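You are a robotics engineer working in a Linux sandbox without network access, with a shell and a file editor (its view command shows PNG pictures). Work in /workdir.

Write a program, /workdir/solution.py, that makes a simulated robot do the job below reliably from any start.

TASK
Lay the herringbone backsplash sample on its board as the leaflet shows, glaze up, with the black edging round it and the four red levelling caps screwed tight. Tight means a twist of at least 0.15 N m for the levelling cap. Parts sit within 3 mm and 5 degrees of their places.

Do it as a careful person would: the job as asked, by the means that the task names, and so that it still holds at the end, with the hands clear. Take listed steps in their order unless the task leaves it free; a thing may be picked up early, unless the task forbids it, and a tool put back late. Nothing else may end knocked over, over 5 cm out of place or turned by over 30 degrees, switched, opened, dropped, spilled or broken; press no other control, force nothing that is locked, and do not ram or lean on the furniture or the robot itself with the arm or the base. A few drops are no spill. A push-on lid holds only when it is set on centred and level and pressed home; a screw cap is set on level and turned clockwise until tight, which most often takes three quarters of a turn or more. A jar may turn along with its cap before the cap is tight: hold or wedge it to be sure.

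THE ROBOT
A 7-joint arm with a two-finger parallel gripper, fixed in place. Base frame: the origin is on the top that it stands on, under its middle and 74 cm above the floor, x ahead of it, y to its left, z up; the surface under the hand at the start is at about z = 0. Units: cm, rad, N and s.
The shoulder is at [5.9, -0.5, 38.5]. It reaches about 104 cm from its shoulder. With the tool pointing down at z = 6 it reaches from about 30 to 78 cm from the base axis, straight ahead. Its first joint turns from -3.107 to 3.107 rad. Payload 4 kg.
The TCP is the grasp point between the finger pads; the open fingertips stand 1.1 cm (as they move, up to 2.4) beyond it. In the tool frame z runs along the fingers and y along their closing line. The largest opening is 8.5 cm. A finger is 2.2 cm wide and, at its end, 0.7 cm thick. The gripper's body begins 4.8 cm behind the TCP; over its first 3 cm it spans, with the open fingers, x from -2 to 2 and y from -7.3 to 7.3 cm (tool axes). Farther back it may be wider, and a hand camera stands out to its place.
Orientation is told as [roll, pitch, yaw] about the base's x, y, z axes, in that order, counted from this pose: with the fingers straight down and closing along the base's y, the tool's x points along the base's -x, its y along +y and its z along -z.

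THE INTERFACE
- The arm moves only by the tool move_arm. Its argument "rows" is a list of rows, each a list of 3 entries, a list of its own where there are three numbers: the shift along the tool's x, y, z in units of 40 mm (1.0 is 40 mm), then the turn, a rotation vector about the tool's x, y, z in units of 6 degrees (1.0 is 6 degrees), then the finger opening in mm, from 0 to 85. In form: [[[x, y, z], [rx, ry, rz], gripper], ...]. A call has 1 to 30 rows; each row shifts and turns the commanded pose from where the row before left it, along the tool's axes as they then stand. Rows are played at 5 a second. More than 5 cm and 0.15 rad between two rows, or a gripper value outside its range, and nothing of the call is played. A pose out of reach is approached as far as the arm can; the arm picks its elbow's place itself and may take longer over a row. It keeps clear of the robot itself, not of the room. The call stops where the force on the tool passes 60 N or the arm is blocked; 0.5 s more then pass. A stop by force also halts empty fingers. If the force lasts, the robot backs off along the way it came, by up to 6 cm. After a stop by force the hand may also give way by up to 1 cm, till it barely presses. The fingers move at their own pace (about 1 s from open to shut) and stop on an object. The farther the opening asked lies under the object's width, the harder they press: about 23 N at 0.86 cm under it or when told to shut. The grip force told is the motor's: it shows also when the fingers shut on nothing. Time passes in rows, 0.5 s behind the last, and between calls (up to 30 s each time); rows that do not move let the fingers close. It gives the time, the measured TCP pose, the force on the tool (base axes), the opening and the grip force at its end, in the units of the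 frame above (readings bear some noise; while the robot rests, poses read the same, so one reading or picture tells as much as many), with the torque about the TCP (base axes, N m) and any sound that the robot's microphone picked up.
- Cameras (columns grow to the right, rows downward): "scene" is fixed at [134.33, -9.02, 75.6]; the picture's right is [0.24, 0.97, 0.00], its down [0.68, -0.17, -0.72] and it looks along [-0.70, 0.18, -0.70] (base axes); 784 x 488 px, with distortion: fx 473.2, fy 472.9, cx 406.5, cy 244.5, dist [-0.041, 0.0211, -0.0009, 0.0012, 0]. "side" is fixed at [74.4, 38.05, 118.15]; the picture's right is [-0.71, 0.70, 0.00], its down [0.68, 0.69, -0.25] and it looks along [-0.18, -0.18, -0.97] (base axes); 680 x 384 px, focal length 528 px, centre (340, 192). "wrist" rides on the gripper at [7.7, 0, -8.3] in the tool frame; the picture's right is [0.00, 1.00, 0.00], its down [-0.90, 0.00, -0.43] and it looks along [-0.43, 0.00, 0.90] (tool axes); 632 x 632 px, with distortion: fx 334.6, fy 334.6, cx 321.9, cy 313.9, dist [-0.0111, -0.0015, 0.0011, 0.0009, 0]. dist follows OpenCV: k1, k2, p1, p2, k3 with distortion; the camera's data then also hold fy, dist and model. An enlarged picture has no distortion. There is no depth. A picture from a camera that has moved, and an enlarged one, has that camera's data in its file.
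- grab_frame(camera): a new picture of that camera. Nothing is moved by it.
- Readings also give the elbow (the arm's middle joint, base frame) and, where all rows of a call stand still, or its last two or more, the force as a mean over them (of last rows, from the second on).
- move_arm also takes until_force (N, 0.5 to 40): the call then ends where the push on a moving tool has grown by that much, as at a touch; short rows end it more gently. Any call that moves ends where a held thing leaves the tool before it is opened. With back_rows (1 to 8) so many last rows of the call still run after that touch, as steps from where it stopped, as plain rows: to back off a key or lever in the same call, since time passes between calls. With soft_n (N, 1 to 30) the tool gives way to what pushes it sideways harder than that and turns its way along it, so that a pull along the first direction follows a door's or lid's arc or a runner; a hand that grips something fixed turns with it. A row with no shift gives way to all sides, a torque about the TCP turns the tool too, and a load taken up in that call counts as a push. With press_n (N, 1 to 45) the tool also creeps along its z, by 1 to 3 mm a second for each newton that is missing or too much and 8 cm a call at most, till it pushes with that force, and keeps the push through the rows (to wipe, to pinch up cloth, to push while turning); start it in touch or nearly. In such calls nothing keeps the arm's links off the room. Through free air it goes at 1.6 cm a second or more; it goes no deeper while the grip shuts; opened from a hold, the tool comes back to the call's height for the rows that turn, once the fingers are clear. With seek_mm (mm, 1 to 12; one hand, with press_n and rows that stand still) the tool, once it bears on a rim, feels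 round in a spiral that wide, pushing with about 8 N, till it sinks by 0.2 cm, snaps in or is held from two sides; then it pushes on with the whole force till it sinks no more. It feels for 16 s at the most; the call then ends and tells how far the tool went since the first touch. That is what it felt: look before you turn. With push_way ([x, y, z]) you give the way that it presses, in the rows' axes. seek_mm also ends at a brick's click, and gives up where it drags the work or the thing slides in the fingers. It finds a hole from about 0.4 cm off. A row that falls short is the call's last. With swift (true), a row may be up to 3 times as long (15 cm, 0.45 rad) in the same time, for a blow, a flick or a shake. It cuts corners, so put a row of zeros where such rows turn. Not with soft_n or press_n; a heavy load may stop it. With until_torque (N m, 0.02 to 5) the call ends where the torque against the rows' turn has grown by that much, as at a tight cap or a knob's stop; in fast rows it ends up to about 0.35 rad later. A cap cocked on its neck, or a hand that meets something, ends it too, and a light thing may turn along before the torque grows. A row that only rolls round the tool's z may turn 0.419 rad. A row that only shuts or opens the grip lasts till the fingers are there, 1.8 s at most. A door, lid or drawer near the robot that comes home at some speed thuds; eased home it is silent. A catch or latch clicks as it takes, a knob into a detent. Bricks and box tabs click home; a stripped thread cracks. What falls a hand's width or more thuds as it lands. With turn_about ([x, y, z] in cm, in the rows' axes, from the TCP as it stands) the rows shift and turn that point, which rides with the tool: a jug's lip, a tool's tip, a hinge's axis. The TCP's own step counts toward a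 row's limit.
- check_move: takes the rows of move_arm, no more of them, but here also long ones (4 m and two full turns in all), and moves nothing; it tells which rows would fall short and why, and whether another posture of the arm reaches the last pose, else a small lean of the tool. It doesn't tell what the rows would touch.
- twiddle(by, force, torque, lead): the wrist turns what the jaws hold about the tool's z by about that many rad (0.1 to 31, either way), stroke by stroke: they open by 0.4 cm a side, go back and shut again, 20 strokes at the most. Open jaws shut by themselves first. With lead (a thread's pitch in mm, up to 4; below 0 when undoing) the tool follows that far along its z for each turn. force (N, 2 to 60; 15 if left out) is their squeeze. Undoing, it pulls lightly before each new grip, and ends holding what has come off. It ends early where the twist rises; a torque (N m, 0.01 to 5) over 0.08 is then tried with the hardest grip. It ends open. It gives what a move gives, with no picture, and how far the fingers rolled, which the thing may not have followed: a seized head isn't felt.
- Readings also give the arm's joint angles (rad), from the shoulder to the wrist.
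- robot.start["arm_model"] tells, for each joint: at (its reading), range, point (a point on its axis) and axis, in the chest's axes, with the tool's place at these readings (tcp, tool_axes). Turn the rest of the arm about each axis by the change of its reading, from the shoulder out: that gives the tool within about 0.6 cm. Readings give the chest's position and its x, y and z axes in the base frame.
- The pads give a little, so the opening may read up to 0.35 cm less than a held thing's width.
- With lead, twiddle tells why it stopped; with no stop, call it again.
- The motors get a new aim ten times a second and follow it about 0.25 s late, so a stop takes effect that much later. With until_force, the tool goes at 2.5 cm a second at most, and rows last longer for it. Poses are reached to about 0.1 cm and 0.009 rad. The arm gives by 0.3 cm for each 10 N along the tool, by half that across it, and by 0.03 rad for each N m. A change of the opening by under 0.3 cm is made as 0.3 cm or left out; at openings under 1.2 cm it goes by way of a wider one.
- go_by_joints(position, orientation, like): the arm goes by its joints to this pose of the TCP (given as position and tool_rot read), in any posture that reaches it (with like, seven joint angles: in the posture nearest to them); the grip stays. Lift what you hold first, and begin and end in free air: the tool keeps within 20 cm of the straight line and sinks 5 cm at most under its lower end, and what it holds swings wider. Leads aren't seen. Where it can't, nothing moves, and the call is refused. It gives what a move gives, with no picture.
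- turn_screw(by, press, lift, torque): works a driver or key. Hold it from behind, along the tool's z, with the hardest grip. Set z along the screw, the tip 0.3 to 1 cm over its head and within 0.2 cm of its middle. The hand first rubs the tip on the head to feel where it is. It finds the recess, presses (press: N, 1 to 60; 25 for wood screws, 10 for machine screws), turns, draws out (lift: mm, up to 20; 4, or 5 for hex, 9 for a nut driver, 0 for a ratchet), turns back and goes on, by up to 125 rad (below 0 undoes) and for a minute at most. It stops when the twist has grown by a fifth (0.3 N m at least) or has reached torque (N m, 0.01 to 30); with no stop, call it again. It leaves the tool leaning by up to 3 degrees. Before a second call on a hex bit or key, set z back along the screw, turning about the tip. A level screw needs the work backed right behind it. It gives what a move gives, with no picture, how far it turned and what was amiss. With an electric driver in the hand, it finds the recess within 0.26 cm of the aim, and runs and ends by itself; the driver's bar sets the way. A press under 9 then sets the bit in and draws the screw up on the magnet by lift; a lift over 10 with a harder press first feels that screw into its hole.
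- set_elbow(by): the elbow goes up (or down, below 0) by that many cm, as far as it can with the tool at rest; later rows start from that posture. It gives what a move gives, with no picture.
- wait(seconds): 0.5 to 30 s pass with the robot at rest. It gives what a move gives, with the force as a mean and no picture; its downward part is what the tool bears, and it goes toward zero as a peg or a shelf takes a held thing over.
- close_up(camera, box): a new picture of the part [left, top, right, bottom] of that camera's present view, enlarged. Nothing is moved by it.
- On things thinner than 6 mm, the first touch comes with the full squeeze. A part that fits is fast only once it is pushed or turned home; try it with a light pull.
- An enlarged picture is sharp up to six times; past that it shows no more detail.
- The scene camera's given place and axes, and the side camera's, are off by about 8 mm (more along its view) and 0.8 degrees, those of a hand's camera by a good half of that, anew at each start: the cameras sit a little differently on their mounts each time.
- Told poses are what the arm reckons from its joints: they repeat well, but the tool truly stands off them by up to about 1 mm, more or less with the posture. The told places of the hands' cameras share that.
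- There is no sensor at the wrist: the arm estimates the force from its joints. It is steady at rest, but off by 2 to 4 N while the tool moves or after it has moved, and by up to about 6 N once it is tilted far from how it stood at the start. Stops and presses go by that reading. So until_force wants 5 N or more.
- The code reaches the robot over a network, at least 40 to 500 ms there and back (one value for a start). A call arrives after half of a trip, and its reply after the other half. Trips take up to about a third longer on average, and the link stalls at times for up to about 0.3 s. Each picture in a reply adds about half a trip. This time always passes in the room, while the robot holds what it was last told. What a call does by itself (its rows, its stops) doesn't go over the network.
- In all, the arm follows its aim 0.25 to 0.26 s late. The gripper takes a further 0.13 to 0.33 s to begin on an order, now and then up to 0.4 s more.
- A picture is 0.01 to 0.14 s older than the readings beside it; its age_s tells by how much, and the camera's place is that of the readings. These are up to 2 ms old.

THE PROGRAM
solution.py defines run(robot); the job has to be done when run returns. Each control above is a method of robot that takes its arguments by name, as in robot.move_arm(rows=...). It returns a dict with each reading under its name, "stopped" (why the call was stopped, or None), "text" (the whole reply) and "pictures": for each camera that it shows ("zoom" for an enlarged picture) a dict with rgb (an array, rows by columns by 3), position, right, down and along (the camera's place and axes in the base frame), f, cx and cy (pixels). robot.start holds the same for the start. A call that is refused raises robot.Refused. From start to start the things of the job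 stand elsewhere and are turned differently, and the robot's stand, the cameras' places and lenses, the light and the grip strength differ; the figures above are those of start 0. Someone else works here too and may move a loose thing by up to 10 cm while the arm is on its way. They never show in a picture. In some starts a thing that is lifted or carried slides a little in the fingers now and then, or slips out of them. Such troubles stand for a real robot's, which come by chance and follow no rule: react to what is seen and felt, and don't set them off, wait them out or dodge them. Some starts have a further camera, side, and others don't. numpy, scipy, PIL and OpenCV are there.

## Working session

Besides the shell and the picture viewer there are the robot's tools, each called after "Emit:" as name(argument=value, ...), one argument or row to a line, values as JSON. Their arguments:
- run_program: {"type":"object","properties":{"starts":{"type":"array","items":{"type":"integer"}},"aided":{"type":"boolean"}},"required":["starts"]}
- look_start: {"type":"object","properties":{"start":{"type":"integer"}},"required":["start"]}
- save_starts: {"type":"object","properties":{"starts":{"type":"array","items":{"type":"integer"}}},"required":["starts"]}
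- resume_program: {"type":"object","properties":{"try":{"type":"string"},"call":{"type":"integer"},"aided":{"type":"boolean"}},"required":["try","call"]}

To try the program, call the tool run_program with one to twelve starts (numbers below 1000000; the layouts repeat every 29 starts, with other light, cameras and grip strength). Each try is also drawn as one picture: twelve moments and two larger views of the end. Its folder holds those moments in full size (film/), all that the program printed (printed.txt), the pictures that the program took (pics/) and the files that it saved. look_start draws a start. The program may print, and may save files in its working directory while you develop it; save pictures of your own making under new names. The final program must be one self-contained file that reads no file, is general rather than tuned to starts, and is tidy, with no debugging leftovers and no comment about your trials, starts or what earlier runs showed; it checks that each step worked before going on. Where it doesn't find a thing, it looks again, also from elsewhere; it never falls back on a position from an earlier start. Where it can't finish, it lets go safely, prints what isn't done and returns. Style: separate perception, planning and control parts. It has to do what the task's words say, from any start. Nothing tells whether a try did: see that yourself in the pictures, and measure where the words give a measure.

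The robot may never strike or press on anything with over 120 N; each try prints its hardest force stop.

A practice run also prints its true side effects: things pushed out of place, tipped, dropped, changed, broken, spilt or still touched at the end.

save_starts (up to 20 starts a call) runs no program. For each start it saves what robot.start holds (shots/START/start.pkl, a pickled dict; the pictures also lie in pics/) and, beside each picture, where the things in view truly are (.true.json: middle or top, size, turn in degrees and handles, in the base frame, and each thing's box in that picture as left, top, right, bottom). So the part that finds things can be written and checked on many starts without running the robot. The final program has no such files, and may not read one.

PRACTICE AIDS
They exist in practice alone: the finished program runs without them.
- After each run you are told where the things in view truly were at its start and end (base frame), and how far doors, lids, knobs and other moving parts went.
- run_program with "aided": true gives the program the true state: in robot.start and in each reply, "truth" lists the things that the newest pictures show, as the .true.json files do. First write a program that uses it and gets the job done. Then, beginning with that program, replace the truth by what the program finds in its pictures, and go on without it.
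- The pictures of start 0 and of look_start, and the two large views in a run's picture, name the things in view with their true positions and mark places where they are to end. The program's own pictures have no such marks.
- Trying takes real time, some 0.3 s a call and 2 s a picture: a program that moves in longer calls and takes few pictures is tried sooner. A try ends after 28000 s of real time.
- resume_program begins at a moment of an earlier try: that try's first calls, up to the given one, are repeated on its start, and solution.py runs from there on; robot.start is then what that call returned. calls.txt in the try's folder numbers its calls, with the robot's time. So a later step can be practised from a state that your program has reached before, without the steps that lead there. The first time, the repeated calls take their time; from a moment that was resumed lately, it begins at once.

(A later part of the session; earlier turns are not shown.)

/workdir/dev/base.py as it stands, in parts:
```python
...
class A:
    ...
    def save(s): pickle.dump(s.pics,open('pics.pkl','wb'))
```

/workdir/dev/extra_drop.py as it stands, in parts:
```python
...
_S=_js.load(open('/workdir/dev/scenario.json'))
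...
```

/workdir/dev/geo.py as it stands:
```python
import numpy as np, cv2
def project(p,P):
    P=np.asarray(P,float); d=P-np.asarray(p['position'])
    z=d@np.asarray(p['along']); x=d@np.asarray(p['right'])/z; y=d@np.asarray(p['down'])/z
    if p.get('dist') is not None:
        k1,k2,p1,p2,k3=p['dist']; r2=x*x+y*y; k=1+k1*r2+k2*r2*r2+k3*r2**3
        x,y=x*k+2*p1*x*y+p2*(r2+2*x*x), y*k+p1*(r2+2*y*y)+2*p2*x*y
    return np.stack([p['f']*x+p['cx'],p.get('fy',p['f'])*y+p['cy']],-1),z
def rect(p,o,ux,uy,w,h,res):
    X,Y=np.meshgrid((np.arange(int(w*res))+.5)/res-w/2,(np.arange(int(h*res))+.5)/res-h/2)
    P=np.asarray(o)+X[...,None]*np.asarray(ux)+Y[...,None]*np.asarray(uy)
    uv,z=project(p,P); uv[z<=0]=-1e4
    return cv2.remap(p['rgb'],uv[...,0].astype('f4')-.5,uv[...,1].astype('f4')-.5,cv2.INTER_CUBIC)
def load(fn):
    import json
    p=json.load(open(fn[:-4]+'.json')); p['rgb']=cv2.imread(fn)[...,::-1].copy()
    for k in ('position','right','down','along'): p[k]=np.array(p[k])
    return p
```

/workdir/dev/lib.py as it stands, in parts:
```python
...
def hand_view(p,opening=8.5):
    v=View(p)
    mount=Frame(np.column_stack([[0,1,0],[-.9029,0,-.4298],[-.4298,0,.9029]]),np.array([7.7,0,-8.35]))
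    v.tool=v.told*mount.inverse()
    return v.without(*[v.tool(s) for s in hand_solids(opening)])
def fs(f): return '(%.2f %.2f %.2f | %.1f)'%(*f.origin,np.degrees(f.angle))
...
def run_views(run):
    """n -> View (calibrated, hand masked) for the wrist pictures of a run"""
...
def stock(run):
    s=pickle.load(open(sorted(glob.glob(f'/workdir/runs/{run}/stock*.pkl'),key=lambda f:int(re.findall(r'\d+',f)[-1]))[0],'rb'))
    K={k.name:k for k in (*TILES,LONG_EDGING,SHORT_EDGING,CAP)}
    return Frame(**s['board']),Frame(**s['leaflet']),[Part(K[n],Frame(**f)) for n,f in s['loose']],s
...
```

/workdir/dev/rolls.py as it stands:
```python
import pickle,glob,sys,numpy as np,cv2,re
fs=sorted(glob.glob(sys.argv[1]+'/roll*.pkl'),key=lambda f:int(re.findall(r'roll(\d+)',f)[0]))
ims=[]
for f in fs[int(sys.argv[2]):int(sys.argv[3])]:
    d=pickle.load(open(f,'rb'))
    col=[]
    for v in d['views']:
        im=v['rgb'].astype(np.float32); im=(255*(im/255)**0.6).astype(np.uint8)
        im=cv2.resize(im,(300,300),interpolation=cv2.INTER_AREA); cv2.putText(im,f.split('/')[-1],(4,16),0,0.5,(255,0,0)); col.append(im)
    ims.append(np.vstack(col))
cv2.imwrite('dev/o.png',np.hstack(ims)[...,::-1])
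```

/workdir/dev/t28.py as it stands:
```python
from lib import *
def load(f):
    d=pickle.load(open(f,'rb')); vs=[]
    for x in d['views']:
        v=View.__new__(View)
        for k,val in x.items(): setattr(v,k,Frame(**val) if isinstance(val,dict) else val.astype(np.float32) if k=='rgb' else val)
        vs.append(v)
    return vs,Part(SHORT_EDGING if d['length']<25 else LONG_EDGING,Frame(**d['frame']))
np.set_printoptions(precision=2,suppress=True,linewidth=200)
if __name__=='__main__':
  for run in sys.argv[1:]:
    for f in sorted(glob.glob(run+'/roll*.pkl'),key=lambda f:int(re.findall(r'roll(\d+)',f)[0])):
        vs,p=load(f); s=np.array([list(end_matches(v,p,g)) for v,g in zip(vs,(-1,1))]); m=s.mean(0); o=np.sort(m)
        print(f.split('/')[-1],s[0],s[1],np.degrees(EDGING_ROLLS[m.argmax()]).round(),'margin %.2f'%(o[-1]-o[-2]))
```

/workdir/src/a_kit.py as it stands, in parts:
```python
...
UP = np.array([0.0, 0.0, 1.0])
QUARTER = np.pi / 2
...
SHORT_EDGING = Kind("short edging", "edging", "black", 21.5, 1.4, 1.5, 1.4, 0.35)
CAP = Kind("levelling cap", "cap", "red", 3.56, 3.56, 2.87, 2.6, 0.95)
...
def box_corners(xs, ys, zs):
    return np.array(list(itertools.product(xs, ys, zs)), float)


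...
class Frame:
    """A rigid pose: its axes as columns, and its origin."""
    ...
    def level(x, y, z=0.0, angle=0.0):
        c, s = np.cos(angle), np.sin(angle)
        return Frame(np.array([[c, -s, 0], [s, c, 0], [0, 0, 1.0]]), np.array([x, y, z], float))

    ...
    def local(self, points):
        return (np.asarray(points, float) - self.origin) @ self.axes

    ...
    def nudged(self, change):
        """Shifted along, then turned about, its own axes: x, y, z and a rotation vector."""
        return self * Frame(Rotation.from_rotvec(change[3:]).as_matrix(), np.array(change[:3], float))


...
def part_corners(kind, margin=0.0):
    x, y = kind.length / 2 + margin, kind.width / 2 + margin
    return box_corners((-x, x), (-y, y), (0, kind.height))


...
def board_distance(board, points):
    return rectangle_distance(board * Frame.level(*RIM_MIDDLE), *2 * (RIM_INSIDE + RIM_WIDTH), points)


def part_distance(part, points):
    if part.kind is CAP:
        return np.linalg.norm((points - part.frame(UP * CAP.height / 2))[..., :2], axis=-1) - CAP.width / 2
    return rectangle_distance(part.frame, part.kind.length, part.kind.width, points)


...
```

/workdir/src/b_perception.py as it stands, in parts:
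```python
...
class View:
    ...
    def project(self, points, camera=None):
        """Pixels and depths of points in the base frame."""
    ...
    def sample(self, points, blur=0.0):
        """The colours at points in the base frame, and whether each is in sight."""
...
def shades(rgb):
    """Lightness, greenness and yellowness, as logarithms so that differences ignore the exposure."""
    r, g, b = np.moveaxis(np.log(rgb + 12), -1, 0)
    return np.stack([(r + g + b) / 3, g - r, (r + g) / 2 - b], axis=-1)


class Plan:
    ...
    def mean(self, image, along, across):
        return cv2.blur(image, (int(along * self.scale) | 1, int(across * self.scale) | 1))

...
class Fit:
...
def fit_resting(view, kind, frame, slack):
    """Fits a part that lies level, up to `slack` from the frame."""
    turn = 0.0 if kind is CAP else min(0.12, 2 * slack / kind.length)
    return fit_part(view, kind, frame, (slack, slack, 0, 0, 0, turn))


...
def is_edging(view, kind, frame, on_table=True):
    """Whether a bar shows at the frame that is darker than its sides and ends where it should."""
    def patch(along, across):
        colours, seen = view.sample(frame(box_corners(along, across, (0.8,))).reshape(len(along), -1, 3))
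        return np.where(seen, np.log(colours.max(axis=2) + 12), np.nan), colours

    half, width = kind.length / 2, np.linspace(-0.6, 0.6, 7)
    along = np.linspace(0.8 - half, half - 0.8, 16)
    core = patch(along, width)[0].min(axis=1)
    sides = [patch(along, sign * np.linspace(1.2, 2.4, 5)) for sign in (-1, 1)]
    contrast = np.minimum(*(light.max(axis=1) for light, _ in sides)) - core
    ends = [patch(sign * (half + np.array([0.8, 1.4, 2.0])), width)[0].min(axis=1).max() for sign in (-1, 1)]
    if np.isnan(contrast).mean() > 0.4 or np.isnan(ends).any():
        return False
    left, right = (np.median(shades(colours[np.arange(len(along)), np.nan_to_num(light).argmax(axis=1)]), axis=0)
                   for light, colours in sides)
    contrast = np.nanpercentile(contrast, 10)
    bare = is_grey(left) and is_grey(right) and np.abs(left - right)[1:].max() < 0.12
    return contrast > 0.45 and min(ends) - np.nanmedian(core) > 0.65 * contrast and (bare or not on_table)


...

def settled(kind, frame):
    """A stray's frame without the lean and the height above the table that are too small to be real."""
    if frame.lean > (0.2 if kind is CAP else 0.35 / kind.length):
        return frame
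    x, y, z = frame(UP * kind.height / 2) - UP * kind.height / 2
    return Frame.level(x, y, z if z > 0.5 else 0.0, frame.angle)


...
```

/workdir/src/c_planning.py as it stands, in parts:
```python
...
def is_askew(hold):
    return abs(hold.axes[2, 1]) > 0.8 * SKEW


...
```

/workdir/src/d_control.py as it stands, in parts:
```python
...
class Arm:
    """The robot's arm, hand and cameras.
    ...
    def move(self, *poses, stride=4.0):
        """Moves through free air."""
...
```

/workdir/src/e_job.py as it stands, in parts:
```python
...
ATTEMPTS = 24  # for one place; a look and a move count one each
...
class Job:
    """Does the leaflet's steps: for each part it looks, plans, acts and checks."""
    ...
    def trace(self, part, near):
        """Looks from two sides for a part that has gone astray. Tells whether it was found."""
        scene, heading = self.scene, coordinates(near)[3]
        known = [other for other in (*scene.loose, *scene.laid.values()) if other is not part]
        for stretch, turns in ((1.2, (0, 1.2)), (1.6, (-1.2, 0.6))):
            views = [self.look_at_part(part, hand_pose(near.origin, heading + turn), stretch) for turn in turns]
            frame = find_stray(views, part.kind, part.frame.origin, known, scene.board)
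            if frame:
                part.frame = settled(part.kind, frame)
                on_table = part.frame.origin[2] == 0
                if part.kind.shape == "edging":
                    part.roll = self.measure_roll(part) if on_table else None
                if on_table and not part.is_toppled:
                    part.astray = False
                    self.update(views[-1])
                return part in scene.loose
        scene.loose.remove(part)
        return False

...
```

```bash
cd /workdir && grep -E "measure_roll ->|FAKED|left the tool|^ *!|next_move|find_stray|edging.*[0-9]$" runs/025_start2917/log.txt | grep -v "^ *>" | cut -c1-170|head -70; sed -n '/FAKED/,+75p' runs/025_start2917/log.txt | grep -v "#.*pic" | cut -c1-150; cd dev; python3 t28.py ../runs/025_start2917; cd ..; python3 dev/rolls.py runs/025_start2917 0 6
```

```text
    short edging(34.82 33.14 0.00|51.8) 2.95
    short edging(6.79 45.78 -0.00|34.3) 1.70
  = find_stray  -> (34.87 33.12 0.04|51.5 lean0.007) 
  = measure_roll -> -2.094 
 = next_move  -> SHIFT short edging(34.87 33.13 0.00|51.5)* hold<0.00 0.83 3.05 h0.00 p-0.00 r-0.35> o3.1 -> (31.15 34.91 0.84|51.5 lean1.050) c54.6 
  = find_stray  -> (43.57 30.02 1.77|43.8 lean0.035) 
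 = next_move  -> SHIFT short edging(43.57 30.02 1.77|43.8 lean0.035)* hold<0.00 0.00 2.97 h0.00 p-0.00 r0.00> o3.1 -> (33.57 38.02 0.00|43.8) c67.0 
  ! pick the part did not lie between the fingers as it should
 ! carry the part did not lie between the fingers as it should
  = find_stray  -> (31.64 34.95 0.27|52.2 lean0.038) 
 = next_move  -> SHIFT short edging(31.64 34.95 0.27|52.2 lean0.038)* hold<0.00 0.00 2.77 h0.00 p-0.00 r0.00> o3.1 -> (31.64 34.95 0.00|52.2) c52.6 
  = find_stray  -> (31.49 34.63 0.09|52.4 lean0.011) 
  = measure_roll -> -1.571 
  FAKED roll 1.57
 = next_move  -> SHIFT short edging(31.49 34.62 0.00|52.4)* hold<0.00 -0.83 3.05 h0.00 p-0.00 r0.35> o3.1 -> (31.21 34.84 0.84|52.4 lean1.050) c50.1 
  = find_stray  -> (43.08 30.36 2.69|42.8 lean0.060) 
 = next_move  -> SHIFT short edging(43.08 30.36 2.69|42.8 lean0.060)* hold<0.00 0.00 2.77 h0.00 p-0.00 r0.00> o3.1 -> (33.08 38.36 0.00|42.8) c62.9 
  ! pick the part did not lie between the fingers as it should
 ! carry the part did not lie between the fingers as it should
  = find_stray  -> (31.49 34.94 0.52|52.4 lean0.019) 
 = next_move  -> SHIFT short edging(31.49 34.94 0.52|52.4 lean0.019)* hold<0.00 0.00 2.77 h0.00 p-0.00 r0.00> o3.1 -> (31.49 34.94 0.00|52.4) c52.6 
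  = find_stray  -> (43.22 30.26 2.11|43.2 lean0.042) 
 = next_move  -> SHIFT short edging(43.22 30.26 2.11|43.2 lean0.042)* hold<0.00 0.00 2.77 h0.00 p-0.00 r0.00> o3.1 -> (33.22 38.26 0.00|43.2) c62.9 
  ! pick the part did not lie between the fingers as it should
 ! carry the part did not lie between the fingers as it should
  = find_stray  -> (31.76 35.07 0.59|52.6 lean0.019) 
 = next_move  -> SHIFT short edging(31.76 35.07 0.59|52.6 lean0.019)* hold<0.00 0.00 2.77 h0.00 p-0.00 r0.00> o3.1 -> (31.76 35.07 0.00|52.6) c52.6 
   #147 move_ t1062 <31.79 35.10 3.43 h0.92 p-0.02 r0.00> F[-1.2, -0.5, -1.4] M-0.05 w0.09 q3 0.14 q7 0.25 stopped in row 1: the held thing left the tool; the commanded p
  ! pick the part did not lie between the fingers as it should
 ! carry the part did not lie between the fingers as it should
  = find_stray  -> (43.88 30.32 1.69|44.3 lean0.012) 
 = next_move  -> SHIFT short edging(43.89 30.33 1.69|44.3)* hold<0.00 0.19 2.87 h0.00 p-0.00 r-0.08> o3.1 -> (33.89 38.33 0.00|44.3) c69.8 
  ! pick the part did not lie between the fingers as it should
 ! carry the part did not lie between the fingers as it should
  = find_stray  -> None 
  = find_stray  -> (33.60 32.66 -0.03|40.9 lean0.005) 
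  = measure_roll -> -1.571 
 = next_move  -> SHIFT short edging(33.61 32.66 0.00|40.9)* hold<0.00 0.83 3.05 h0.00 p-0.00 r-0.35> o3.1 -> (29.84 36.39 0.84|40.9 lean1.050) c57.0 
  = find_stray  -> (42.38 29.00 1.73|44.6 lean0.003) 
 = next_move  -> SHIFT short edging(42.38 29.00 1.73|44.6)* hold<0.00 0.00 2.97 h0.00 p-0.00 r0.00> o3.1 -> (32.38 37.00 0.00|44.6) c67.0 
  ! pick the part did not lie between the fingers as it should
 ! carry the part did not lie between the fingers as it should
  = find_stray  -> (29.56 36.47 0.01|40.9 lean0.005) 
  = measure_roll -> -1.571 
 = next_move  -> SHIFT short edging(29.56 36.47 0.00|40.9)* hold<1.50 0.83 3.05 h-0.00 p-0.00 r-0.35> o3.1 -> (29.79 36.20 0.84|40.9 lean1.050) c52.4 
! lay short edging at (-14.4, 0.2) on the board: the part did not lie between the fingers as it should
  FAKED roll 1.57
 = trace -> True 
 = next_move  -> SHIFT short edging(31.49 34.62 0.00|52.4)* hold<0.00 -0.83 3.05 h0.00 p-0.00 r0.35> o3.1 -> (31.21 34.84 0.84|52.4 lean1.050) c50.1 
 > carry  SHIFT short edging(31.49 34.62 0.00|52.4)* hold<0.00 -0.83 3.05 h0.00 p-0.00 r0.35> o3.1 -> (31.21 34.84 0.84|52.4 lean1.050) c50.1
  > pick  SHIFT short edging(31.49 34.62 0.00|52.4)* hold<0.00 -0.83 3.05 h0.00 p-0.00 r0.35> o3.1 -> (31.21 34.84 0.84|52.4 lean1.050) c50.1
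   #89 move_ t945 <32.20 34.17 8.14 h0.92 p0.00 r0.35> F[-0.2, 0.8, -1.0] M0.01 w8.52 q3 -0.70 q7 -0.18  
   #90 move_ t947 <32.21 34.14 8.18 h0.91 p0.00 r0.35> F[-0.5, 0.8, -0.4] M0.01 w3.09 q3 -0.70 q7 -0.18  
   #91 move_ t950 <32.16 34.17 2.92 h0.91 p0.00 r0.35> F[-0.7, 0.4, 0.6] M0.05 w3.09 q3 -0.62 q7 -0.18  
   #92 move_ t952 <32.13 34.17 3.01 h0.91 p0.00 r0.35> F[-0.7, 0.4, 0.8] M0.02 w1.44 q3 -0.62 q7 -0.18  
  > hover  SHIFT short edging(31.49 34.62 0.00|52.4)* hold<0.00 -0.83 3.05 h0.00 p-0.00 r0.35> o3.1 -> (31.21 34.84 0.84|52.4 lean1.050) c50.1
   #93 move_ t954 <32.14 34.14 8.13 h0.91 p0.00 r0.35> F[-0.3, -0.4, -1.0] M-0.05 w1.44 q3 -0.69 q7 -0.17  
   #94 move_ t956 <29.48 36.25 7.93 h0.91 p-0.00 r-0.70> F[-0.4, -1.5, -1.4] M-0.06 w1.44 q3 0.05 q7 -1.08  
  > set_down  SHIFT short edging(31.49 34.62 0.00|52.4)* hold<0.00 -0.83 3.05 h0.00 p-0.00 r0.35> o3.1 -> (31.21 34.84 0.84|52.4 lean1.050) c50.1
   #95 move_ t957 <29.47 36.25 7.60 h0.91 p-0.00 r-0.70> F[-1.0, -1.1, -1.3] M0.02 w1.44 q3 0.05 q7 -1.08  
   #96 move_ t960 <29.47 36.19 3.02 h0.91 p-0.00 r-0.70> F[-0.8, -2.0, -0.4] M0.15 w1.44 q3 0.07 q7 -1.13  
   #97 move_ t962 <29.47 36.18 3.03 h0.91 p-0.00 r-0.70> F[-0.8, -2.1, 0.3] M0.15 w2.52 q3 0.07 q7 -1.13  
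   #98 move_ t964 <28.15 37.24 3.19 h0.91 p-0.00 r-0.70> F[-0.1, -0.8, -0.3] M-0.12 w2.52 q3 0.05 q7 -1.12  
 > trace  short edging(31.21 34.84 0.84|52.4 lean1.050)* <28.16 37.18 3.22 h0.91 p-0.00 r-0.70>
  #99 move_ t965 <28.17 37.16 8.18 h0.91 p-0.00 r-0.69> F[0.3, -1.5, -0.2] M-0.15 w2.52 q3 0.04 q7 -1.07  
  #100 move_ t967 <31.17 36.81 22.72 h0.92 p0.00 r-0.00> F[0.5, -0.9, -1.4] M-0.05 w2.52 q3 -0.39 q7 -0.30  
  #101 move_ t970 <31.16 36.82 22.64 h0.92 p-0.00 r-0.00> F[0.2, -0.7, -1.5] M-0.03 w8.52 q3 -0.39 q7 -0.30  
  #103 move_ t973 <29.28 36.99 22.70 h2.12 p0.00 r-0.01> F[1.0, -0.8, -0.7] M-0.01 w8.52 q3 -0.70 q7 0.64  
  #104 set_e t975 <29.26 37.00 22.72 h2.11 p0.00 r-0.01> F[0.4, -0.7, -0.5] M-0.18 w8.52 q3 -0.04 q7 1.07  
  = find_stray  -> (43.08 30.36 2.69|42.8 lean0.060) 
 = trace -> True 
 = next_move  -> SHIFT short edging(43.08 30.36 2.69|42.8 lean0.060)* hold<0.00 0.00 2.77 h0.00 p-0.00 r0.00> o3.1 -> (33.08 38.36 0.00|42.8) c62.9 
 > carry  SHIFT short edging(43.08 30.36 2.69|42.8 lean0.060)* hold<0.00 0.00 2.77 h0.00 p-0.00 r0.00> o3.1 -> (33.08 38.36 0.00|42.8) c62.9
  > pick  SHIFT short edging(43.08 30.36 2.69|42.8 lean0.060)* hold<0.00 0.00 2.77 h0.00 p-0.00 r0.00> o3.1 -> (33.08 38.36 0.00|42.8) c62.9
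   #106 move_ t980 <43.23 30.56 9.12 h0.74 p-0.06 r0.01> F[-2.0, 0.0, 0.6] M0.04 w8.52 q3 0.27 q7 0.33  
   #107 move_ t982 <43.20 30.56 9.14 h0.75 p-0.06 r0.00> F[-1.9, -0.3, 0.4] M-0.02 w3.15 q3 0.27 q7 0.33  
   #108 move_ t984 <43.21 30.53 5.44 h0.75 p-0.06 r0.00> F[-0.4, -1.7, 0.7] M-0.08 w3.15 q3 0.24 q7 0.34  
   #109 move_ t986 <43.20 30.54 5.47 h0.75 p-0.06 r0.00> F[-0.2, -1.7, 0.7] M-0.08 w0.12 q3 0.24 q7 0.34  
   #110 move_ t988 <43.21 30.54 5.47 h0.75 p-0.06 r0.00> F[-0.3, -1.7, 0.8] M-0.08 w3.12 q3 0.24 q7 0.34  
  ! pick the part did not lie between the fingers as it should
 ! carry the part did not lie between the fingers as it should
 > trace  short edging(43.08 30.36 2.69|42.8 lean0.060)* <43.20 30.47 5.46 h0.75 p-0.06 r-0.00>
  #111 move_ t989 <43.19 30.60 8.19 h0.75 p-0.06 r0.00> F[-0.8, -0.3, 0.0] M-0.24 w3.12 q3 0.28 q7 0.35  
  #112 move_ t992 <44.33 31.61 25.18 h0.75 p-0.00 r0.00> F[1.0, -0.5, -0.6] M-0.13 w3.12 q3 0.38 q7 0.27  
  #113 move_ t993 <44.32 31.60 25.17 h0.75 p-0.00 r0.00> F[1.0, -0.5, -0.7] M-0.14 w8.49 q3 0.38 q7 0.27  
  #115 move_ t997 <42.56 31.91 25.30 h1.94 p0.00 r-0.00> F[-0.4, -0.6, -0.4] M-0.13 w8.49 q3 0.06 q7 1.26  
  = find_stray  -> (31.49 34.94 0.52|52.4 lean0.019) 
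 = trace -> True 
 = next_move  -> SHIFT short edging(31.49 34.94 0.52|52.4 lean0.019)* hold<0.00 0.00 2.77 h0.00 p-0.00 r0.00> o3.1 -> (31.49 34.94 0.00|52.4) c52.6 
 > carry  SHIFT short edging(31.49 34.94 0.52|52.4 lean0.019)* hold<0.00 0.00 2.77 h0.00 p-0.00 r0.00> o3.1 -> (31.49 34.94 0.00|52.4) c52.6
  > pick  SHIFT short edging(31.49 34.94 0.52|52.4 lean0.019)* hold<0.00 0.00 2.77 h0.00 p-0.00 r0.00> o3.1 -> (31.49 34.94 0.00|52.4) c52.6
   #117 move_ t1001 <31.48 35.01 8.07 h0.92 p-0.02 r-0.00> F[0.2, -1.0, 1.0] M-0.09 w8.49 q3 0.25 q7 0.34  
   #118 move_ t1003 <31.49 35.00 8.09 h0.92 p-0.02 r0.00> F[0.0, -1.3, 0.9] M-0.07 w3.09 q3 0.25 q7 0.34  
   #119 move_ t1006 <31.47 35.03 3.35 h0.92 p-0.02 r0.00> F[-0.2, 0.0, 0.1] M0.09 w3.09 q3 0.19 q7 0.36  
   #120 move_ t1008 <31.47 35.03 3.34 h0.92 p-0.02 r0.00> F[-0.1, -0.3, 0.1] M0.08 w1.41 q3 0.19 q7 0.36  
  > hover  SHIFT short edging(31.49 34.94 0.52|52.4 lean0.019)* hold<0.00 0.00 2.77 h0.00 p-0.00 r0.00> o3.1 -> (31.49 34.94 0.00|52.4) c52.6
   #121 move_ t1010 <31.47 34.95 8.19 h0.92 p-0.02 r0.00> F[-0.7, 0.2, -1.0] M-0.15 w1.41 q3 0.24 q7 0.32  
   #122 move_ t1011 <31.45 34.95 7.99 h0.92 p-0.00 r0.00> F[-0.4, -0.4, -1.2] M-0.11 w1.41 q3 0.23 q7 0.33  
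  > set_down  SHIFT short edging(31.49 34.94 0.52|52.4 lean0.019)* hold<0.00 0.00 2.77 h0.00 p-0.00 r0.00> o3.1 -> (31.49 34.94 0.00|52.4) c52.6
   #123 move_ t1012 <31.49 34.94 7.60 h0.92 p-0.00 r0.00> F[-0.7, 0.2, -0.6] M0.10 w1.41 q3 0.23 q7 0.33  
   #124 move_ t1015 <31.45 34.98 3.35 h0.91 p-0.00 r0.00> F[0.4, -0.7, 0.4] M-0.11 w1.35 q3 0.17 q7 0.35 stopped in row 10: the force on the tool chan
   #125 move_ t1016 <31.45 34.99 3.34 h0.91 p-0.00 r0.00> F[0.3, -0.8, -0.8] M-0.03 w2.49 q3 0.17 q7 0.35  
 > trace  short edging(31.49 34.94 0.00|52.4)* <31.45 34.98 3.35 h0.91 p-0.00 r0.00>
  #126 move_ t1018 <31.46 34.92 7.55 h0.92 p-0.00 r0.00> F[0.1, -1.0, -0.8] M-0.10 w2.49 q3 0.22 q7 0.33  
  #127 move_ t1021 <32.46 36.15 22.57 h0.92 p0.00 r0.00> F[-0.4, 0.5, -0.4] M-0.18 w2.49 q3 0.36 q7 0.21  
  #128 move_ t1023 <32.46 36.14 22.57 h0.92 p0.00 r0.00> F[-0.3, 0.6, -0.4] M-0.18 w8.52 q3 0.36 q7 0.21  
  #130 move_ t1026 <30.68 36.27 22.55 h2.11 p0.00 r-0.01> F[-0.4, -0.3, 0.2] M0.02 w8.52 q3 0.04 q7 1.16  
  = find_stray  -> (43.22 30.26 2.11|43.2 lean0.042) 
 = trace -> True 
 = next_move  -> SHIFT short edging(43.22 30.26 2.11|43.2 lean0.042)* hold<0.00 0.00 2.77 h0.00 p-0.00 r0.00> o3.1 -> (33.22 38.26 0.00|43.2) c62.9 
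 > carry  SHIFT short edging(43.22 30.26 2.11|43.2 lean0.042)* hold<0.00 0.00 2.77 h0.00 p-0.00 r0.00> o3.1 -> (33.22 38.26 0.00|43.2) c62.9
  > pick  SHIFT short edging(43.22 30.26 2.11|43.2 lean0.042)* hold<0.00 0.00 2.77 h0.00 p-0.00 r0.00> o3.1 -> (33.22 38.26 0.00|43.2) c62.9
   #132 move_ t1031 <43.30 30.35 8.31 h0.76 p-0.04 r0.00> F[-1.5, 0.0, -0.5] M0.05 w8.52 q3 0.33 q7 0.42  
   #133 move_ t1033 <43.27 30.35 8.39 h0.76 p-0.04 r0.00> F[-1.2, -0.3, -0.5] M-0.03 w3.15 q3 0.33 q7 0.42  
   #134 move_ t1036 <43.28 30.36 4.94 h0.76 p-0.04 r0.00> F[-1.3, -0.4, 0.0] M0.06 w3.15 q3 0.30 q7 0.43  
   #135 move_ t1037 <43.27 30.36 4.93 h0.76 p-0.04 r0.00> F[-1.2, -0.3, 0.0] M0.06 w0.12 q3 0.30 q7 0.43  
roll35.pkl [0.3  0.25 0.37 0.34 0.77 0.25 0.25] [0.38 0.37 0.3  0.27 0.68 0.36 0.28] -120.0 margin 0.39
roll88.pkl [0.59 0.46 0.74 0.16 0.26 0.39 0.25] [0.51 0.45 0.74 0.28 0.24 0.36 0.37] -90.0 margin 0.19
roll178.pkl [0.53 0.42 0.73 0.15 0.24 0.36 0.24] [0.32 0.34 0.77 0.24 0.34 0.44 0.3 ] -90.0 margin 0.32
roll213.pkl [0.53 0.42 0.76 0.15 0.25 0.34 0.26] [0.43 0.46 0.79 0.23 0.37 0.59 0.35] -90.0 margin 0.29
```

View /workdir/dev/o.png

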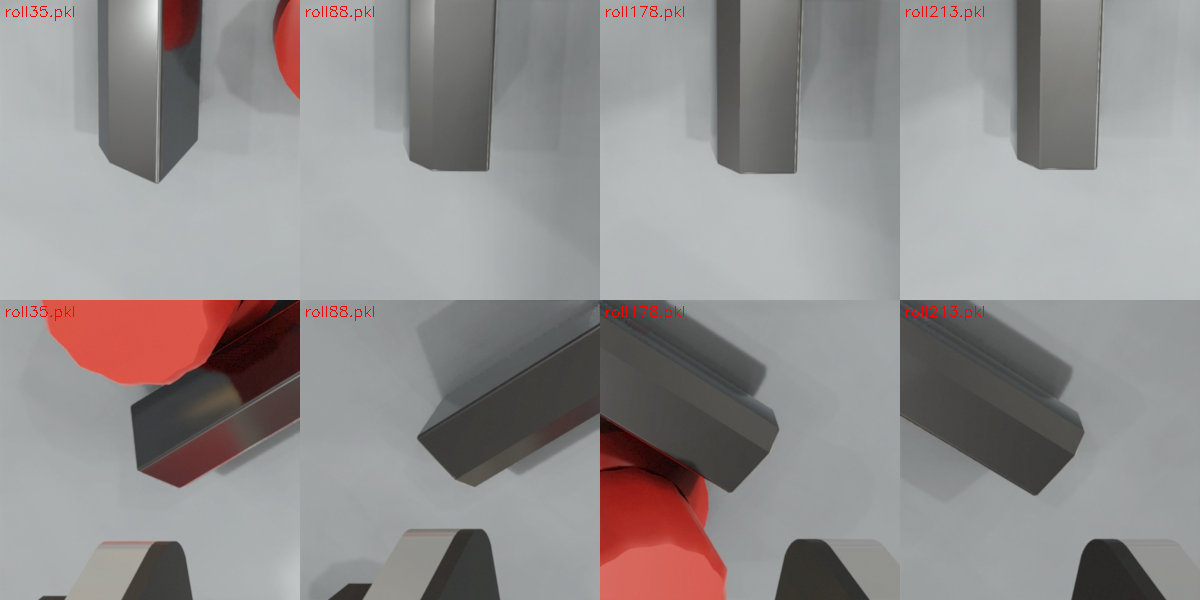

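```bash
cd /workdir && grep -n -B12 -m1 "find_stray  -> (43.57" runs/025_start2917/log.txt | cut -c1-150; sed -n '/#178 zoom/,/#213/p' runs/025_start2917/log.txt | cut -c1-150 | head -24; ls runs/025_start2917/pics | grep png | head -50 | tr '\n' ' '; cat dev/show.sh
```

```text
63-   #43 move_ t857 <32.86 33.52 3.04 h0.90 p-0.00 r0.70> F[0.0, 0.0, 0.2] M0.10 w1.44 q3 -0.83 q7 0.20  
64-   #44 move_ t859 <32.83 33.53 3.03 h0.90 p-0.00 r0.70> F[-0.1, -0.1, 0.9] M0.05 w2.55 q3 -0.83 q7 0.20  
65-   #45 move_ t861 <34.09 32.52 3.15 h0.90 p-0.00 r0.70> F[-1.1, 0.8, 1.2] M0.07 w2.52 q3 -0.83 q7 0.22  
66- > trace  short edging(31.15 34.91 0.84|51.5 lean1.050)* <34.16 32.52 3.22 h0.90 p-0.00 r0.70>
67-  #46 move_ t862 <34.10 32.54 8.09 h0.90 p-0.00 r0.70> F[-0.5, 1.1, -0.2] M0.01 w2.55 q3 -0.87 q7 0.20  
68-  #47 move_ t865 <33.04 35.44 22.65 h0.90 p0.00 r-0.00> F[-0.5, 0.8, -0.2] M-0.10 w2.52 q3 -0.62 q7 -0.43  
69-  #48 set_e t866 <33.07 35.42 22.65 h0.90 p-0.00 r-0.00> F[-0.7, 0.6, -0.8] M-0.21 w2.55 q3 -0.30 q7 -0.21  
70-  #49 move_ t869 <33.07 35.41 22.62 h0.90 p-0.00 r-0.00> F[-0.8, 0.6, -0.8] M-0.21 w8.52 q3 -0.30 q7 -0.21  
71-  #50 pic wrist w8.52
72-  #51 move_ t872 <31.35 35.44 22.74 h2.10 p-0.00 r0.00> F[0.0, 1.4, -0.6] M-0.07 w8.52 q3 -0.62 q7 0.75  
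73-  #52 set_e t874 <31.36 35.43 22.76 h2.10 p-0.00 r0.00> F[-1.1, 0.9, -0.3] M-0.07 w8.52 q3 -0.22 q7 1.01  
74-  #53 pic wrist w8.52
75:  = find_stray  -> (43.57 30.02 1.77|43.8 lean0.035) 
   #178 zoom [417, 304, 505, 392]
  = measure_roll -> -1.571 
 = trace -> True [1.4s]
 = next_move  -> SHIFT short edging(33.61 32.66 0.00|40.9)* hold<0.00 0.83 3.05 h0.00 p-0.00 r-0.35> o3.1 -> (29.84 36.39 0.84|40.9 lean1.050) c57.0 
 > carry  SHIFT short edging(33.61 32.66 0.00|40.9)* hold<0.00 0.83 3.05 h0.00 p-0.00 r-0.35> o3.1 -> (29.84 36.39 0.84|40.9 lean1.050) c57.0
  > pick  SHIFT short edging(33.61 32.66 0.00|40.9)* hold<0.00 0.83 3.05 h0.00 p-0.00 r-0.35> o3.1 -> (29.84 36.39 0.84|40.9 lean1.050) c57.0
   #179 move_ t1122 <33.13 33.32 8.08 h0.71 p-0.00 r-0.35> F[-1.6, -0.9, 0.0] M-0.08 w8.52 q3 0.59 q7 -0.15  
   #180 move_ t1124 <33.10 33.31 8.06 h0.71 p-0.00 r-0.35> F[-1.4, -1.0, 0.1] M-0.09 w3.15 q3 0.59 q7 -0.15  
   #181 move_ t1128 <33.06 33.28 2.95 h0.71 p-0.00 r-0.35> F[0.3, -0.1, 0.5] M0.00 w3.15 q3 0.53 q7 -0.16  
   #182 move_ t1129 <33.09 33.31 2.99 h0.71 p-0.00 r-0.35> F[0.5, -0.4, 1.2] M-0.07 w1.65 q3 0.54 q7 -0.16  
  > hover  SHIFT short edging(33.61 32.66 0.00|40.9)* hold<0.00 0.83 3.05 h0.00 p-0.00 r-0.35> o3.1 -> (29.84 36.39 0.84|40.9 lean1.050) c57.0
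   #183 move_ t1131 <33.09 33.32 8.04 h0.71 p-0.00 r-0.35> F[-0.3, 0.3, -0.4] M-0.25 w1.65 q3 0.60 q7 -0.15  
   #184 move_ t1134 <31.33 34.76 7.85 h0.71 p0.00 r0.70> F[-0.3, 1.3, 0.8] M-0.03 w1.65 q3 -0.43 q7 0.85  
  > set_down  SHIFT short edging(33.61 32.66 0.00|40.9)* hold<0.00 0.83 3.05 h0.00 p-0.00 r-0.35> o3.1 -> (29.84 36.39 0.84|40.9 lean1.050) c57.0
   #185 move_ t1135 <31.31 34.76 7.56 h0.72 p0.00 r0.70> F[-0.1, 1.5, 0.9] M0.10 w1.65 q3 -0.43 q7 0.85  
   #186 move_ t1138 <31.23 34.80 3.00 h0.71 p-0.00 r0.70> F[0.9, -0.3, 0.5] M0.29 w1.65 q3 -0.43 q7 0.92  
   #187 move_ t1140 <31.23 34.79 3.03 h0.72 p-0.01 r0.71> F[1.0, 0.3, 1.6] M0.36 w2.52 q3 -0.42 q7 0.92  
   #188 move_ t1141 <32.32 33.55 3.10 h0.71 p-0.00 r0.71> F[0.6, 0.6, 0.7] M0.02 w2.52 q3 -0.41 q7 0.92  
 > trace  short edging(29.84 36.39 0.84|40.9 lean1.050)* <32.35 33.49 3.22 h0.71 p-0.00 r0.70>
  #189 move_ t1143 <32.28 33.51 8.12 h0.71 p-0.00 r0.70> F[-0.7, 0.9, 0.6] M-0.07 w2.52 q3 -0.41 q7 0.86  
  #190 move_ t1145 <31.93 36.60 22.63 h0.71 p-0.00 r0.01> F[-0.4, -0.1, -0.3] M-0.18 w2.52 q3 0.18 q7 -0.12  
  #191 move_ t1147 <31.94 36.58 22.59 h0.71 p-0.00 r0.00> F[-0.4, -0.3, -0.2] M-0.19 w8.52 q3 0.18 q7 -0.12  
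  #192 pic wrist w8.52
  #193 move_ t1151 <30.18 36.89 22.73 h1.91 p-0.00 r-0.00> F[0.4, 0.9, -0.6] M0.03 w8.52 q3 -0.13 q7 0.83  
434_wrist.png 436_wrist.png 438_wrist.png 440_wrist.png 443_wrist.png 445_wrist.png 447_wrist.png 449_wrist.png 451_wrist.png 453_wrist.png 455_wrist.png 457_wrist.png 461_wrist.png 464_wrist.png 466_wrist.png 467_wrist.png 468_zoom.png 470_wrist.png 471_wrist.png 472_zoom.png 488_wrist.png 491_wrist.png 500_wrist.png 502_wrist.png 516_wrist.png 518_wrist.png 520_wrist.png 521_wrist.png 522_zoom.png 525_wrist.png 526_wrist.png 527_zoom.png 542_wrist.png 545_wrist.png 554_wrist.png 556_wrist.png 570_wrist.png 572_wrist.png 582_wrist.png 584_wrist.png 594_wrist.png 596_wrist.png 605_wrist.png 607_wrist.png 610_wrist.png 612_wrist.png 614_wrist.png 615_wrist.png 616_zoom.png 618_wrist.png #!/bin/bash
# show RUN from to
awk -v a=$2 -v b=$3 '{ if (match($0,/#[0-9]+ /)) n=substr($0,RSTART+1,RLENGTH-2)+0; if (n>=a && n<=b) print }' /workdir/runs/$1/log.txt | grep -v "next_move\|> pick\|> hover\|> set_down\|> check\|> update\|= measure\|> touch\|fit_board" | sed 's/  */ /g; s/the force on the tool changed.*/TOUCH/' | cut -c1-190; echo
```

```bash
cd /workdir && cat >> dev/lib.py <<'EOF'

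def resumed_views(run,base):
    """n -> View for a resumed run (pictures aligned from the end)"""
    d=f'/workdir/runs/{run}'; err=stock(base)[3]['error']
    calls=[(int(m[1]),float(m[2])) for m in re.finditer(r'#(\d+) pic wrist w([\d.]+)',open(d+'/log.txt').read())]
    files=sorted(glob.glob(d+'/pics/*_wrist.png'),key=lambda f:int(os.path.basename(f).split('_')[0]))
    out={}
    for (n,w),f in zip(calls[::-1],files[::-1]):
        v=hand_view(geo.load(f),w); v.camera=v.told.nudged(err); v.n=n; v.file=f; out[n]=v
    return out
EOF
cat > dev/t29.py <<'EOF'
from lib import *
V=resumed_views('025_start2917','023_start2917'); board=stock('023_start2917')[0]
print([(n,os.path.basename(V[n].file)) for n in (50,53)])
ims=[]
for n in (50,53):
    v=V[n]; im=v.rgb.astype(np.uint8)[...,::-1].copy()
    for fr,c in ((Frame.level(43.57,30.02,1.77,np.radians(43.8)),(255,0,255)),(Frame.level(31.49,34.63,0,np.radians(52.4)),(0,255,0))):
        for u in v.project(fr(part_corners(SHORT_EDGING)))[0]: cv2.circle(im,tuple(np.rint(u).astype(int).tolist()),2,c,-1)
        print(n,fs(fr),fit_resting(v,SHORT_EDGING,fr,0.1).support,fit_resting(v,SHORT_EDGING,fr,0.1).sighted,is_edging(v,SHORT_EDGING,fr,False))
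    ims.append(im)
cv2.imwrite('o.png',np.hstack(ims))
EOF
cd dev && python3 t29.py
```

```text
[(50, '488_wrist.png'), (53, '491_wrist.png')]
50 (43.57 30.02 1.77 | 43.8) 0.95 1.0 True
50 (31.49 34.63 0.00 | 52.4) 0.8 1.0 False
53 (43.57 30.02 1.77 | 43.8) 1.0 0.95 False
53 (31.49 34.63 0.00 | 52.4) 0.8 1.0 True
```

View /workdir/dev/o.png

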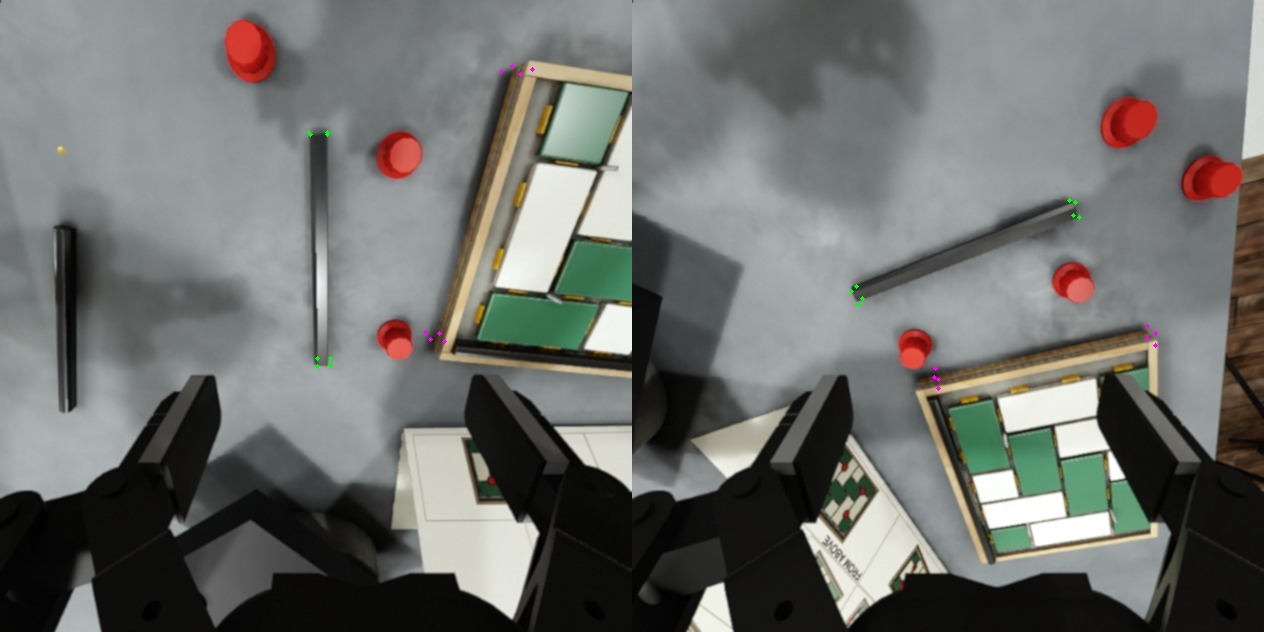

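```bash
cd /workdir && cat > dev/t30.py <<'EOF'
from lib import *
def tint(v,kind,fr):
    c,s=v.sample(fr(box_corners(np.linspace(-0.45,0.45,16)*kind.length,np.linspace(-0.4,0.4,5),(0.9,))))
    return np.median(shades(c[s]),axis=0) if s.mean()>0.7 else None
np.set_printoptions(precision=2,suppress=True)
V=resumed_views('025_start2917','023_start2917')
for n in (50,53):
    print(n,tint(V[n],SHORT_EDGING,Frame.level(43.57,30.02,1.77,np.radians(43.8))),tint(V[n],SHORT_EDGING,Frame.level(31.49,34.63,0,np.radians(52.4))))
for run in sorted(os.listdir('../runs')):
    if run[:3] not in('017','018','019','023'): continue
    try: L=run_views(run)
    except AssertionError as e: print(run,'skip',e); continue
    board,leaf,loose,s=stock(run); out=[]; wall=[]
    for n in s['views']+L.ns[9:13]:
        v=L[n]
        for p in loose:
            if p.kind.shape=='edging':
                t=tint(v,p.kind,p.frame)
                if t is not None and is_edging(v,p.kind,p.frame): out.append(t)
        eye=board.local(v.camera.origin)
        for fr in (Frame.level(16.11,0.95,0.2,QUARTER),Frame.level(-16.11,0.95,0.2,QUARTER),Frame.level(0,13.41,0.2),Frame.level(0,-11.51,0.2)):
            nrm=fr.axes[:,1]*np.sign(fr.axes[:,1]@fr.origin)
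            if (eye-fr.origin)@nrm>0.4*eye[2]:
                t=tint(v,SHORT_EDGING,board*fr)
                if t is not None: wall.append(t)
    out=np.array(out); print(run,len(out),'edging yellow',out[:,2].min().round(2),out[:,2].max().round(2),'green',out[:,1].min().round(2),out[:,1].max().round(2),'wall',np.array(wall)[:,2].round(2) if wall else '')
EOF
cd dev && python3 t30.py
```

```text
50 [ 4.51 -0.12  0.29] [4.99 0.01 0.  ]
53 [ 4.56 -0.16  0.38] [4.45 0.   0.03]
017_start2031 6 edging yellow -0.01 0.0 green -0.01 0.0 wall [0.31 0.36 0.38]
017_start2040 7 edging yellow -0.07 -0.06 green 0.02 0.02 wall [0.26 0.29]
017_start2052 2 edging yellow -0.07 -0.06 green 0.03 0.04 wall [0.3]
017_start2055 8 edging yellow 0.07 0.09 green -0.07 -0.06 wall [0.41 0.45 0.46]
018_start2902 12 edging yellow 0.05 0.09 green -0.04 -0.02 wall [0.41 0.48]
018_start2903 10 edging yellow 0.06 0.1 green -0.04 -0.02 wall [0.41 0.41]
018_start2904 10 edging yellow 0.08 0.11 green -0.06 -0.04 wall [0.43 0.37]
018_start2905 22 edging yellow 0.13 0.18 green -0.14 -0.1 wall [0.5]
018_start2906 7 edging yellow 0.03 0.05 green -0.03 -0.01 wall 
018_start2907 8 edging yellow 0.15 0.17 green -0.08 -0.07 wall [0.47]
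019_start2908 6 edging yellow 0.08 0.1 green -0.09 -0.08 wall 
019_start2909 10 edging yellow -0.04 -0.02 green 0.03 0.05 wall [0.32]
019_start2910 9 edging yellow 0.07 0.1 green -0.06 -0.05 wall [0.39 0.46]
019_start2911 10 edging yellow 0.17 0.2 green -0.07 -0.05 wall [0.52 0.56]
019_start2912 13 edging yellow 0.1 0.14 green -0.1 -0.06 wall [0.48 0.44]
019_start2933 10 edging yellow 0.0 0.03 green 0.01 0.02 wall [0.29 0.38]
023_start2913 9 edging yellow 0.07 0.09 green -0.05 -0.04 wall [0.43 0.45]
023_start2914 9 edging yellow 0.0 0.03 green 0.0 0.01 wall [0.33]
023_start2915 9 edging yellow 0.01 0.04 green -0.02 -0.0 wall [0.33 0.37]
023_start2916 11 edging yellow -0.08 -0.05 green 0.04 0.05 wall [0.24 0.27]
023_start2917 8 edging yellow 0.01 0.03 green 0.0 0.01 wall [0.34 0.36]
023_start2918 11 edging yellow 0.05 0.08 green -0.06 -0.04 wall [0.39 0.43]
023_start2919 7 edging yellow 0.08 0.1 green -0.03 -0.02 wall [0.47]
023_start2920 12 edging yellow 0.02 0.06 green 0.0 0.02 wall [0.11 0.35 0.4 ]
```

```bash
cd /workdir && python3 - <<'EOF'
def sub(path,old,new):
    s=open(path).read(); assert s.count(old)==1,(path,old,s.count(old)); open(path,'w').write(s.replace(old,new))
sub('src/b_perception.py','''    """Whether a bar shows at the frame that is darker than its sides and ends where it should."""''',
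'''    """Whether a bar shows at the frame that is darker than its sides, is not brown, and ends where it should."""''')
sub('src/b_perception.py','''    core = patch(along, width)[0].min(axis=1)
''','''    across, colours = patch(along, width)
    core, shade = across.min(axis=1), np.median(shades(colours), axis=(0, 1))
''')
sub('src/b_perception.py','''    return contrast > 0.45 and min(ends) - np.nanmedian(core) > 0.65 * contrast and (bare or not on_table)
''','''    return (contrast > 0.45 and min(ends) - np.nanmedian(core) > 0.65 * contrast
            and shade[2] < min(left[2], right[2]) + 0.2 and (bare or not on_table))
''')
sub('src/b_perception.py','''def settled(kind, frame):
    """A stray's frame without the lean and the height above the table that are too small to be real."""
    if frame.lean > (0.2 if kind is CAP else 0.35 / kind.length):
        return frame
    x, y, z = frame(UP * kind.height / 2) - UP * kind.height / 2
    return Frame.level(x, y, z if z > 0.5 else 0.0, frame.angle)
''','''def settled(kind, frame, known, board):
    """A stray's frame without a lean or a height that is too small to be real, or that nothing under it explains."""
    shares = np.linspace(-0.5, 0.5, 15)
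    under = frame(box_corners(shares * kind.length, shares * kind.width, (0,)))
    propped = np.min([board_distance(board, under)] + [part_distance(part, under) for part in known]) < 0.2
    if frame.lean > 0.2 if kind is CAP else propped and frame.lean > 0.35 / kind.length:
        return frame
    x, y, z = frame(UP * kind.height / 2) - UP * kind.height / 2
    return Frame.level(x, y, z if propped and z > 0.5 else 0.0, frame.angle)
''')
sub('src/e_job.py','settled(part.kind, frame)','settled(part.kind, frame, known, scene.board)')
EOF
cat >> dev/extra_drop.py <<'EOF'
if _S.get('snap'):
    _snap=[False]; _do1=Arm._do; _carry1=Job.carry
    def _do2(self,control,**k):
        r=_do1(self,control,**k)
        if _snap[0] and control=='move_arm':
            from PIL import Image
            Image.fromarray(np.asarray(self.robot.grab_frame(camera='wrist')['pictures']['wrist']['rgb'],np.uint8)).save('snap%03d.png'%_n[0])
        return r
    def _carry2(self,move):
        _snap[0]=is_askew(move.hold)
        try: return _carry1(self,move)
        finally: _snap[0]=False
    Arm._do=_do2; Job.carry=_carry2
if _S.get('attempts'): ATTEMPTS=_S['attempts']
EOF
cp dev/extra_drop.py dev/extra.py; echo '{"base":"023_start2917","laid":13,"upto":15,"strays":[[34.85,33.1,51.6]],"faults":{},"snap":1,"attempts":7}' > dev/scenario.json; python3 dev/build.py; cd dev; python3 t29.py
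```

```text
2404 lines
[(50, '488_wrist.png'), (53, '491_wrist.png')]
50 (43.57 30.02 1.77 | 43.8) 0.95 1.0 False
50 (31.49 34.63 0.00 | 52.4) 0.8 1.0 False
53 (43.57 30.02 1.77 | 43.8) 1.0 0.95 False
53 (31.49 34.63 0.00 | 52.4) 0.8 1.0 True
```

Emit:
resume_program(
  try="023_start2917",
  call=385,
)

```text
start 2917: the program ran to its end; ended at 1019 s after 150 calls; force stops 0; side effects: none; picture: runs/026_start2917/film.png
truly, at the start (base frame, cm): tile sample board middle [54.9, 17.4, 2.1], turned 135.0 degrees; white half tile middle [47.3, 42.0, 0.5], turned 139.0 degrees; white tile middle [82.7, 10.0, 0.5], turned 81.0 degrees; white tile middle [89.8, -0.2, 0.5], turned 157.0 degrees; white tile middle [75.4, 1.9, 0.5], turned 137.0 degrees; white tile middle [90.1, -17.9, 0.5], turned 128.0 degrees; white half tile middle [38.8, 30.9, 0.5], turned -42.0 degrees; green tile middle [69.7, -2.6, 0.5], turned 138.0 degrees; green half tile middle [58.9, 37.4, 0.5], turned -122.0 degrees; green tile middle [75.2, -15.1, 0.5], turned 144.0 degrees; green tile middle [62.3, -8.2, 0.5], turned 138.0 degrees; green half tile middle [21.9, 22.6, 0.5], turned 94.0 degrees; green tile middle [64.6, -23.6, 0.5], turned -145.0 degrees; short black edging middle [27.2, 39.4, 0.8], turned 141.0 degrees; short black edging middle [6.8, 45.9, 0.8], turned -56.0 degrees; long black edging middle [21.2, 45.0, 0.8], turned 140.0 degrees
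truly, at the end (base frame, cm): tile sample board middle [54.9, 17.4, 2.1], turned 135.0 degrees; white half tile middle [61.4, 23.8, 2.1], turned 135.0 degrees; white tile middle [55.6, 25.6, 2.1], turned 45.0 degrees; white tile middle [55.6, 10.4, 2.1], turned -135.0 degrees; white tile middle [63.2, 10.4, 2.1], turned -135.0 degrees; white tile middle [48.0, 25.7, 2.1], turned -135.0 degrees; white half tile middle [49.9, 12.3, 2.1], turned -47.0 degrees; green tile middle [59.5, 18.0, 2.1], turned 135.0 degrees; green half tile middle [53.7, 31.4, 2.1], turned -135.0 degrees; green tile middle [67.1, 18.0, 2.1], turned 134.0 degrees; green tile middle [44.1, 18.0, 2.1], turned 135.0 degrees; green half tile middle [57.5, 4.6, 2.1], turned 135.0 degrees; green tile middle [51.8, 18.0, 2.1], turned 135.0 degrees; short black edging middle [31.5, 34.9, 0.7], turned -39.0 degrees; short black edging middle [6.8, 45.9, 0.8], turned -56.0 degrees; long black edging middle [47.3, 9.7, 2.4], turned 45.0 degrees
Stopped: short edging at (-14.4, 0.2) on the board: no part was found for it
Not done: short edging at (-14.4, 0.2) on the board
Not done: short edging at (14.4, 0.2) on the board
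Not done: levelling cap at (-8.1, 5.4) on the board
Not done: levelling cap at (8.1, 5.4) on the board
Not done: levelling cap at (-8.1, -5.4) on the board
Not done: levelling cap at (8.1, -5.4) on the board
```

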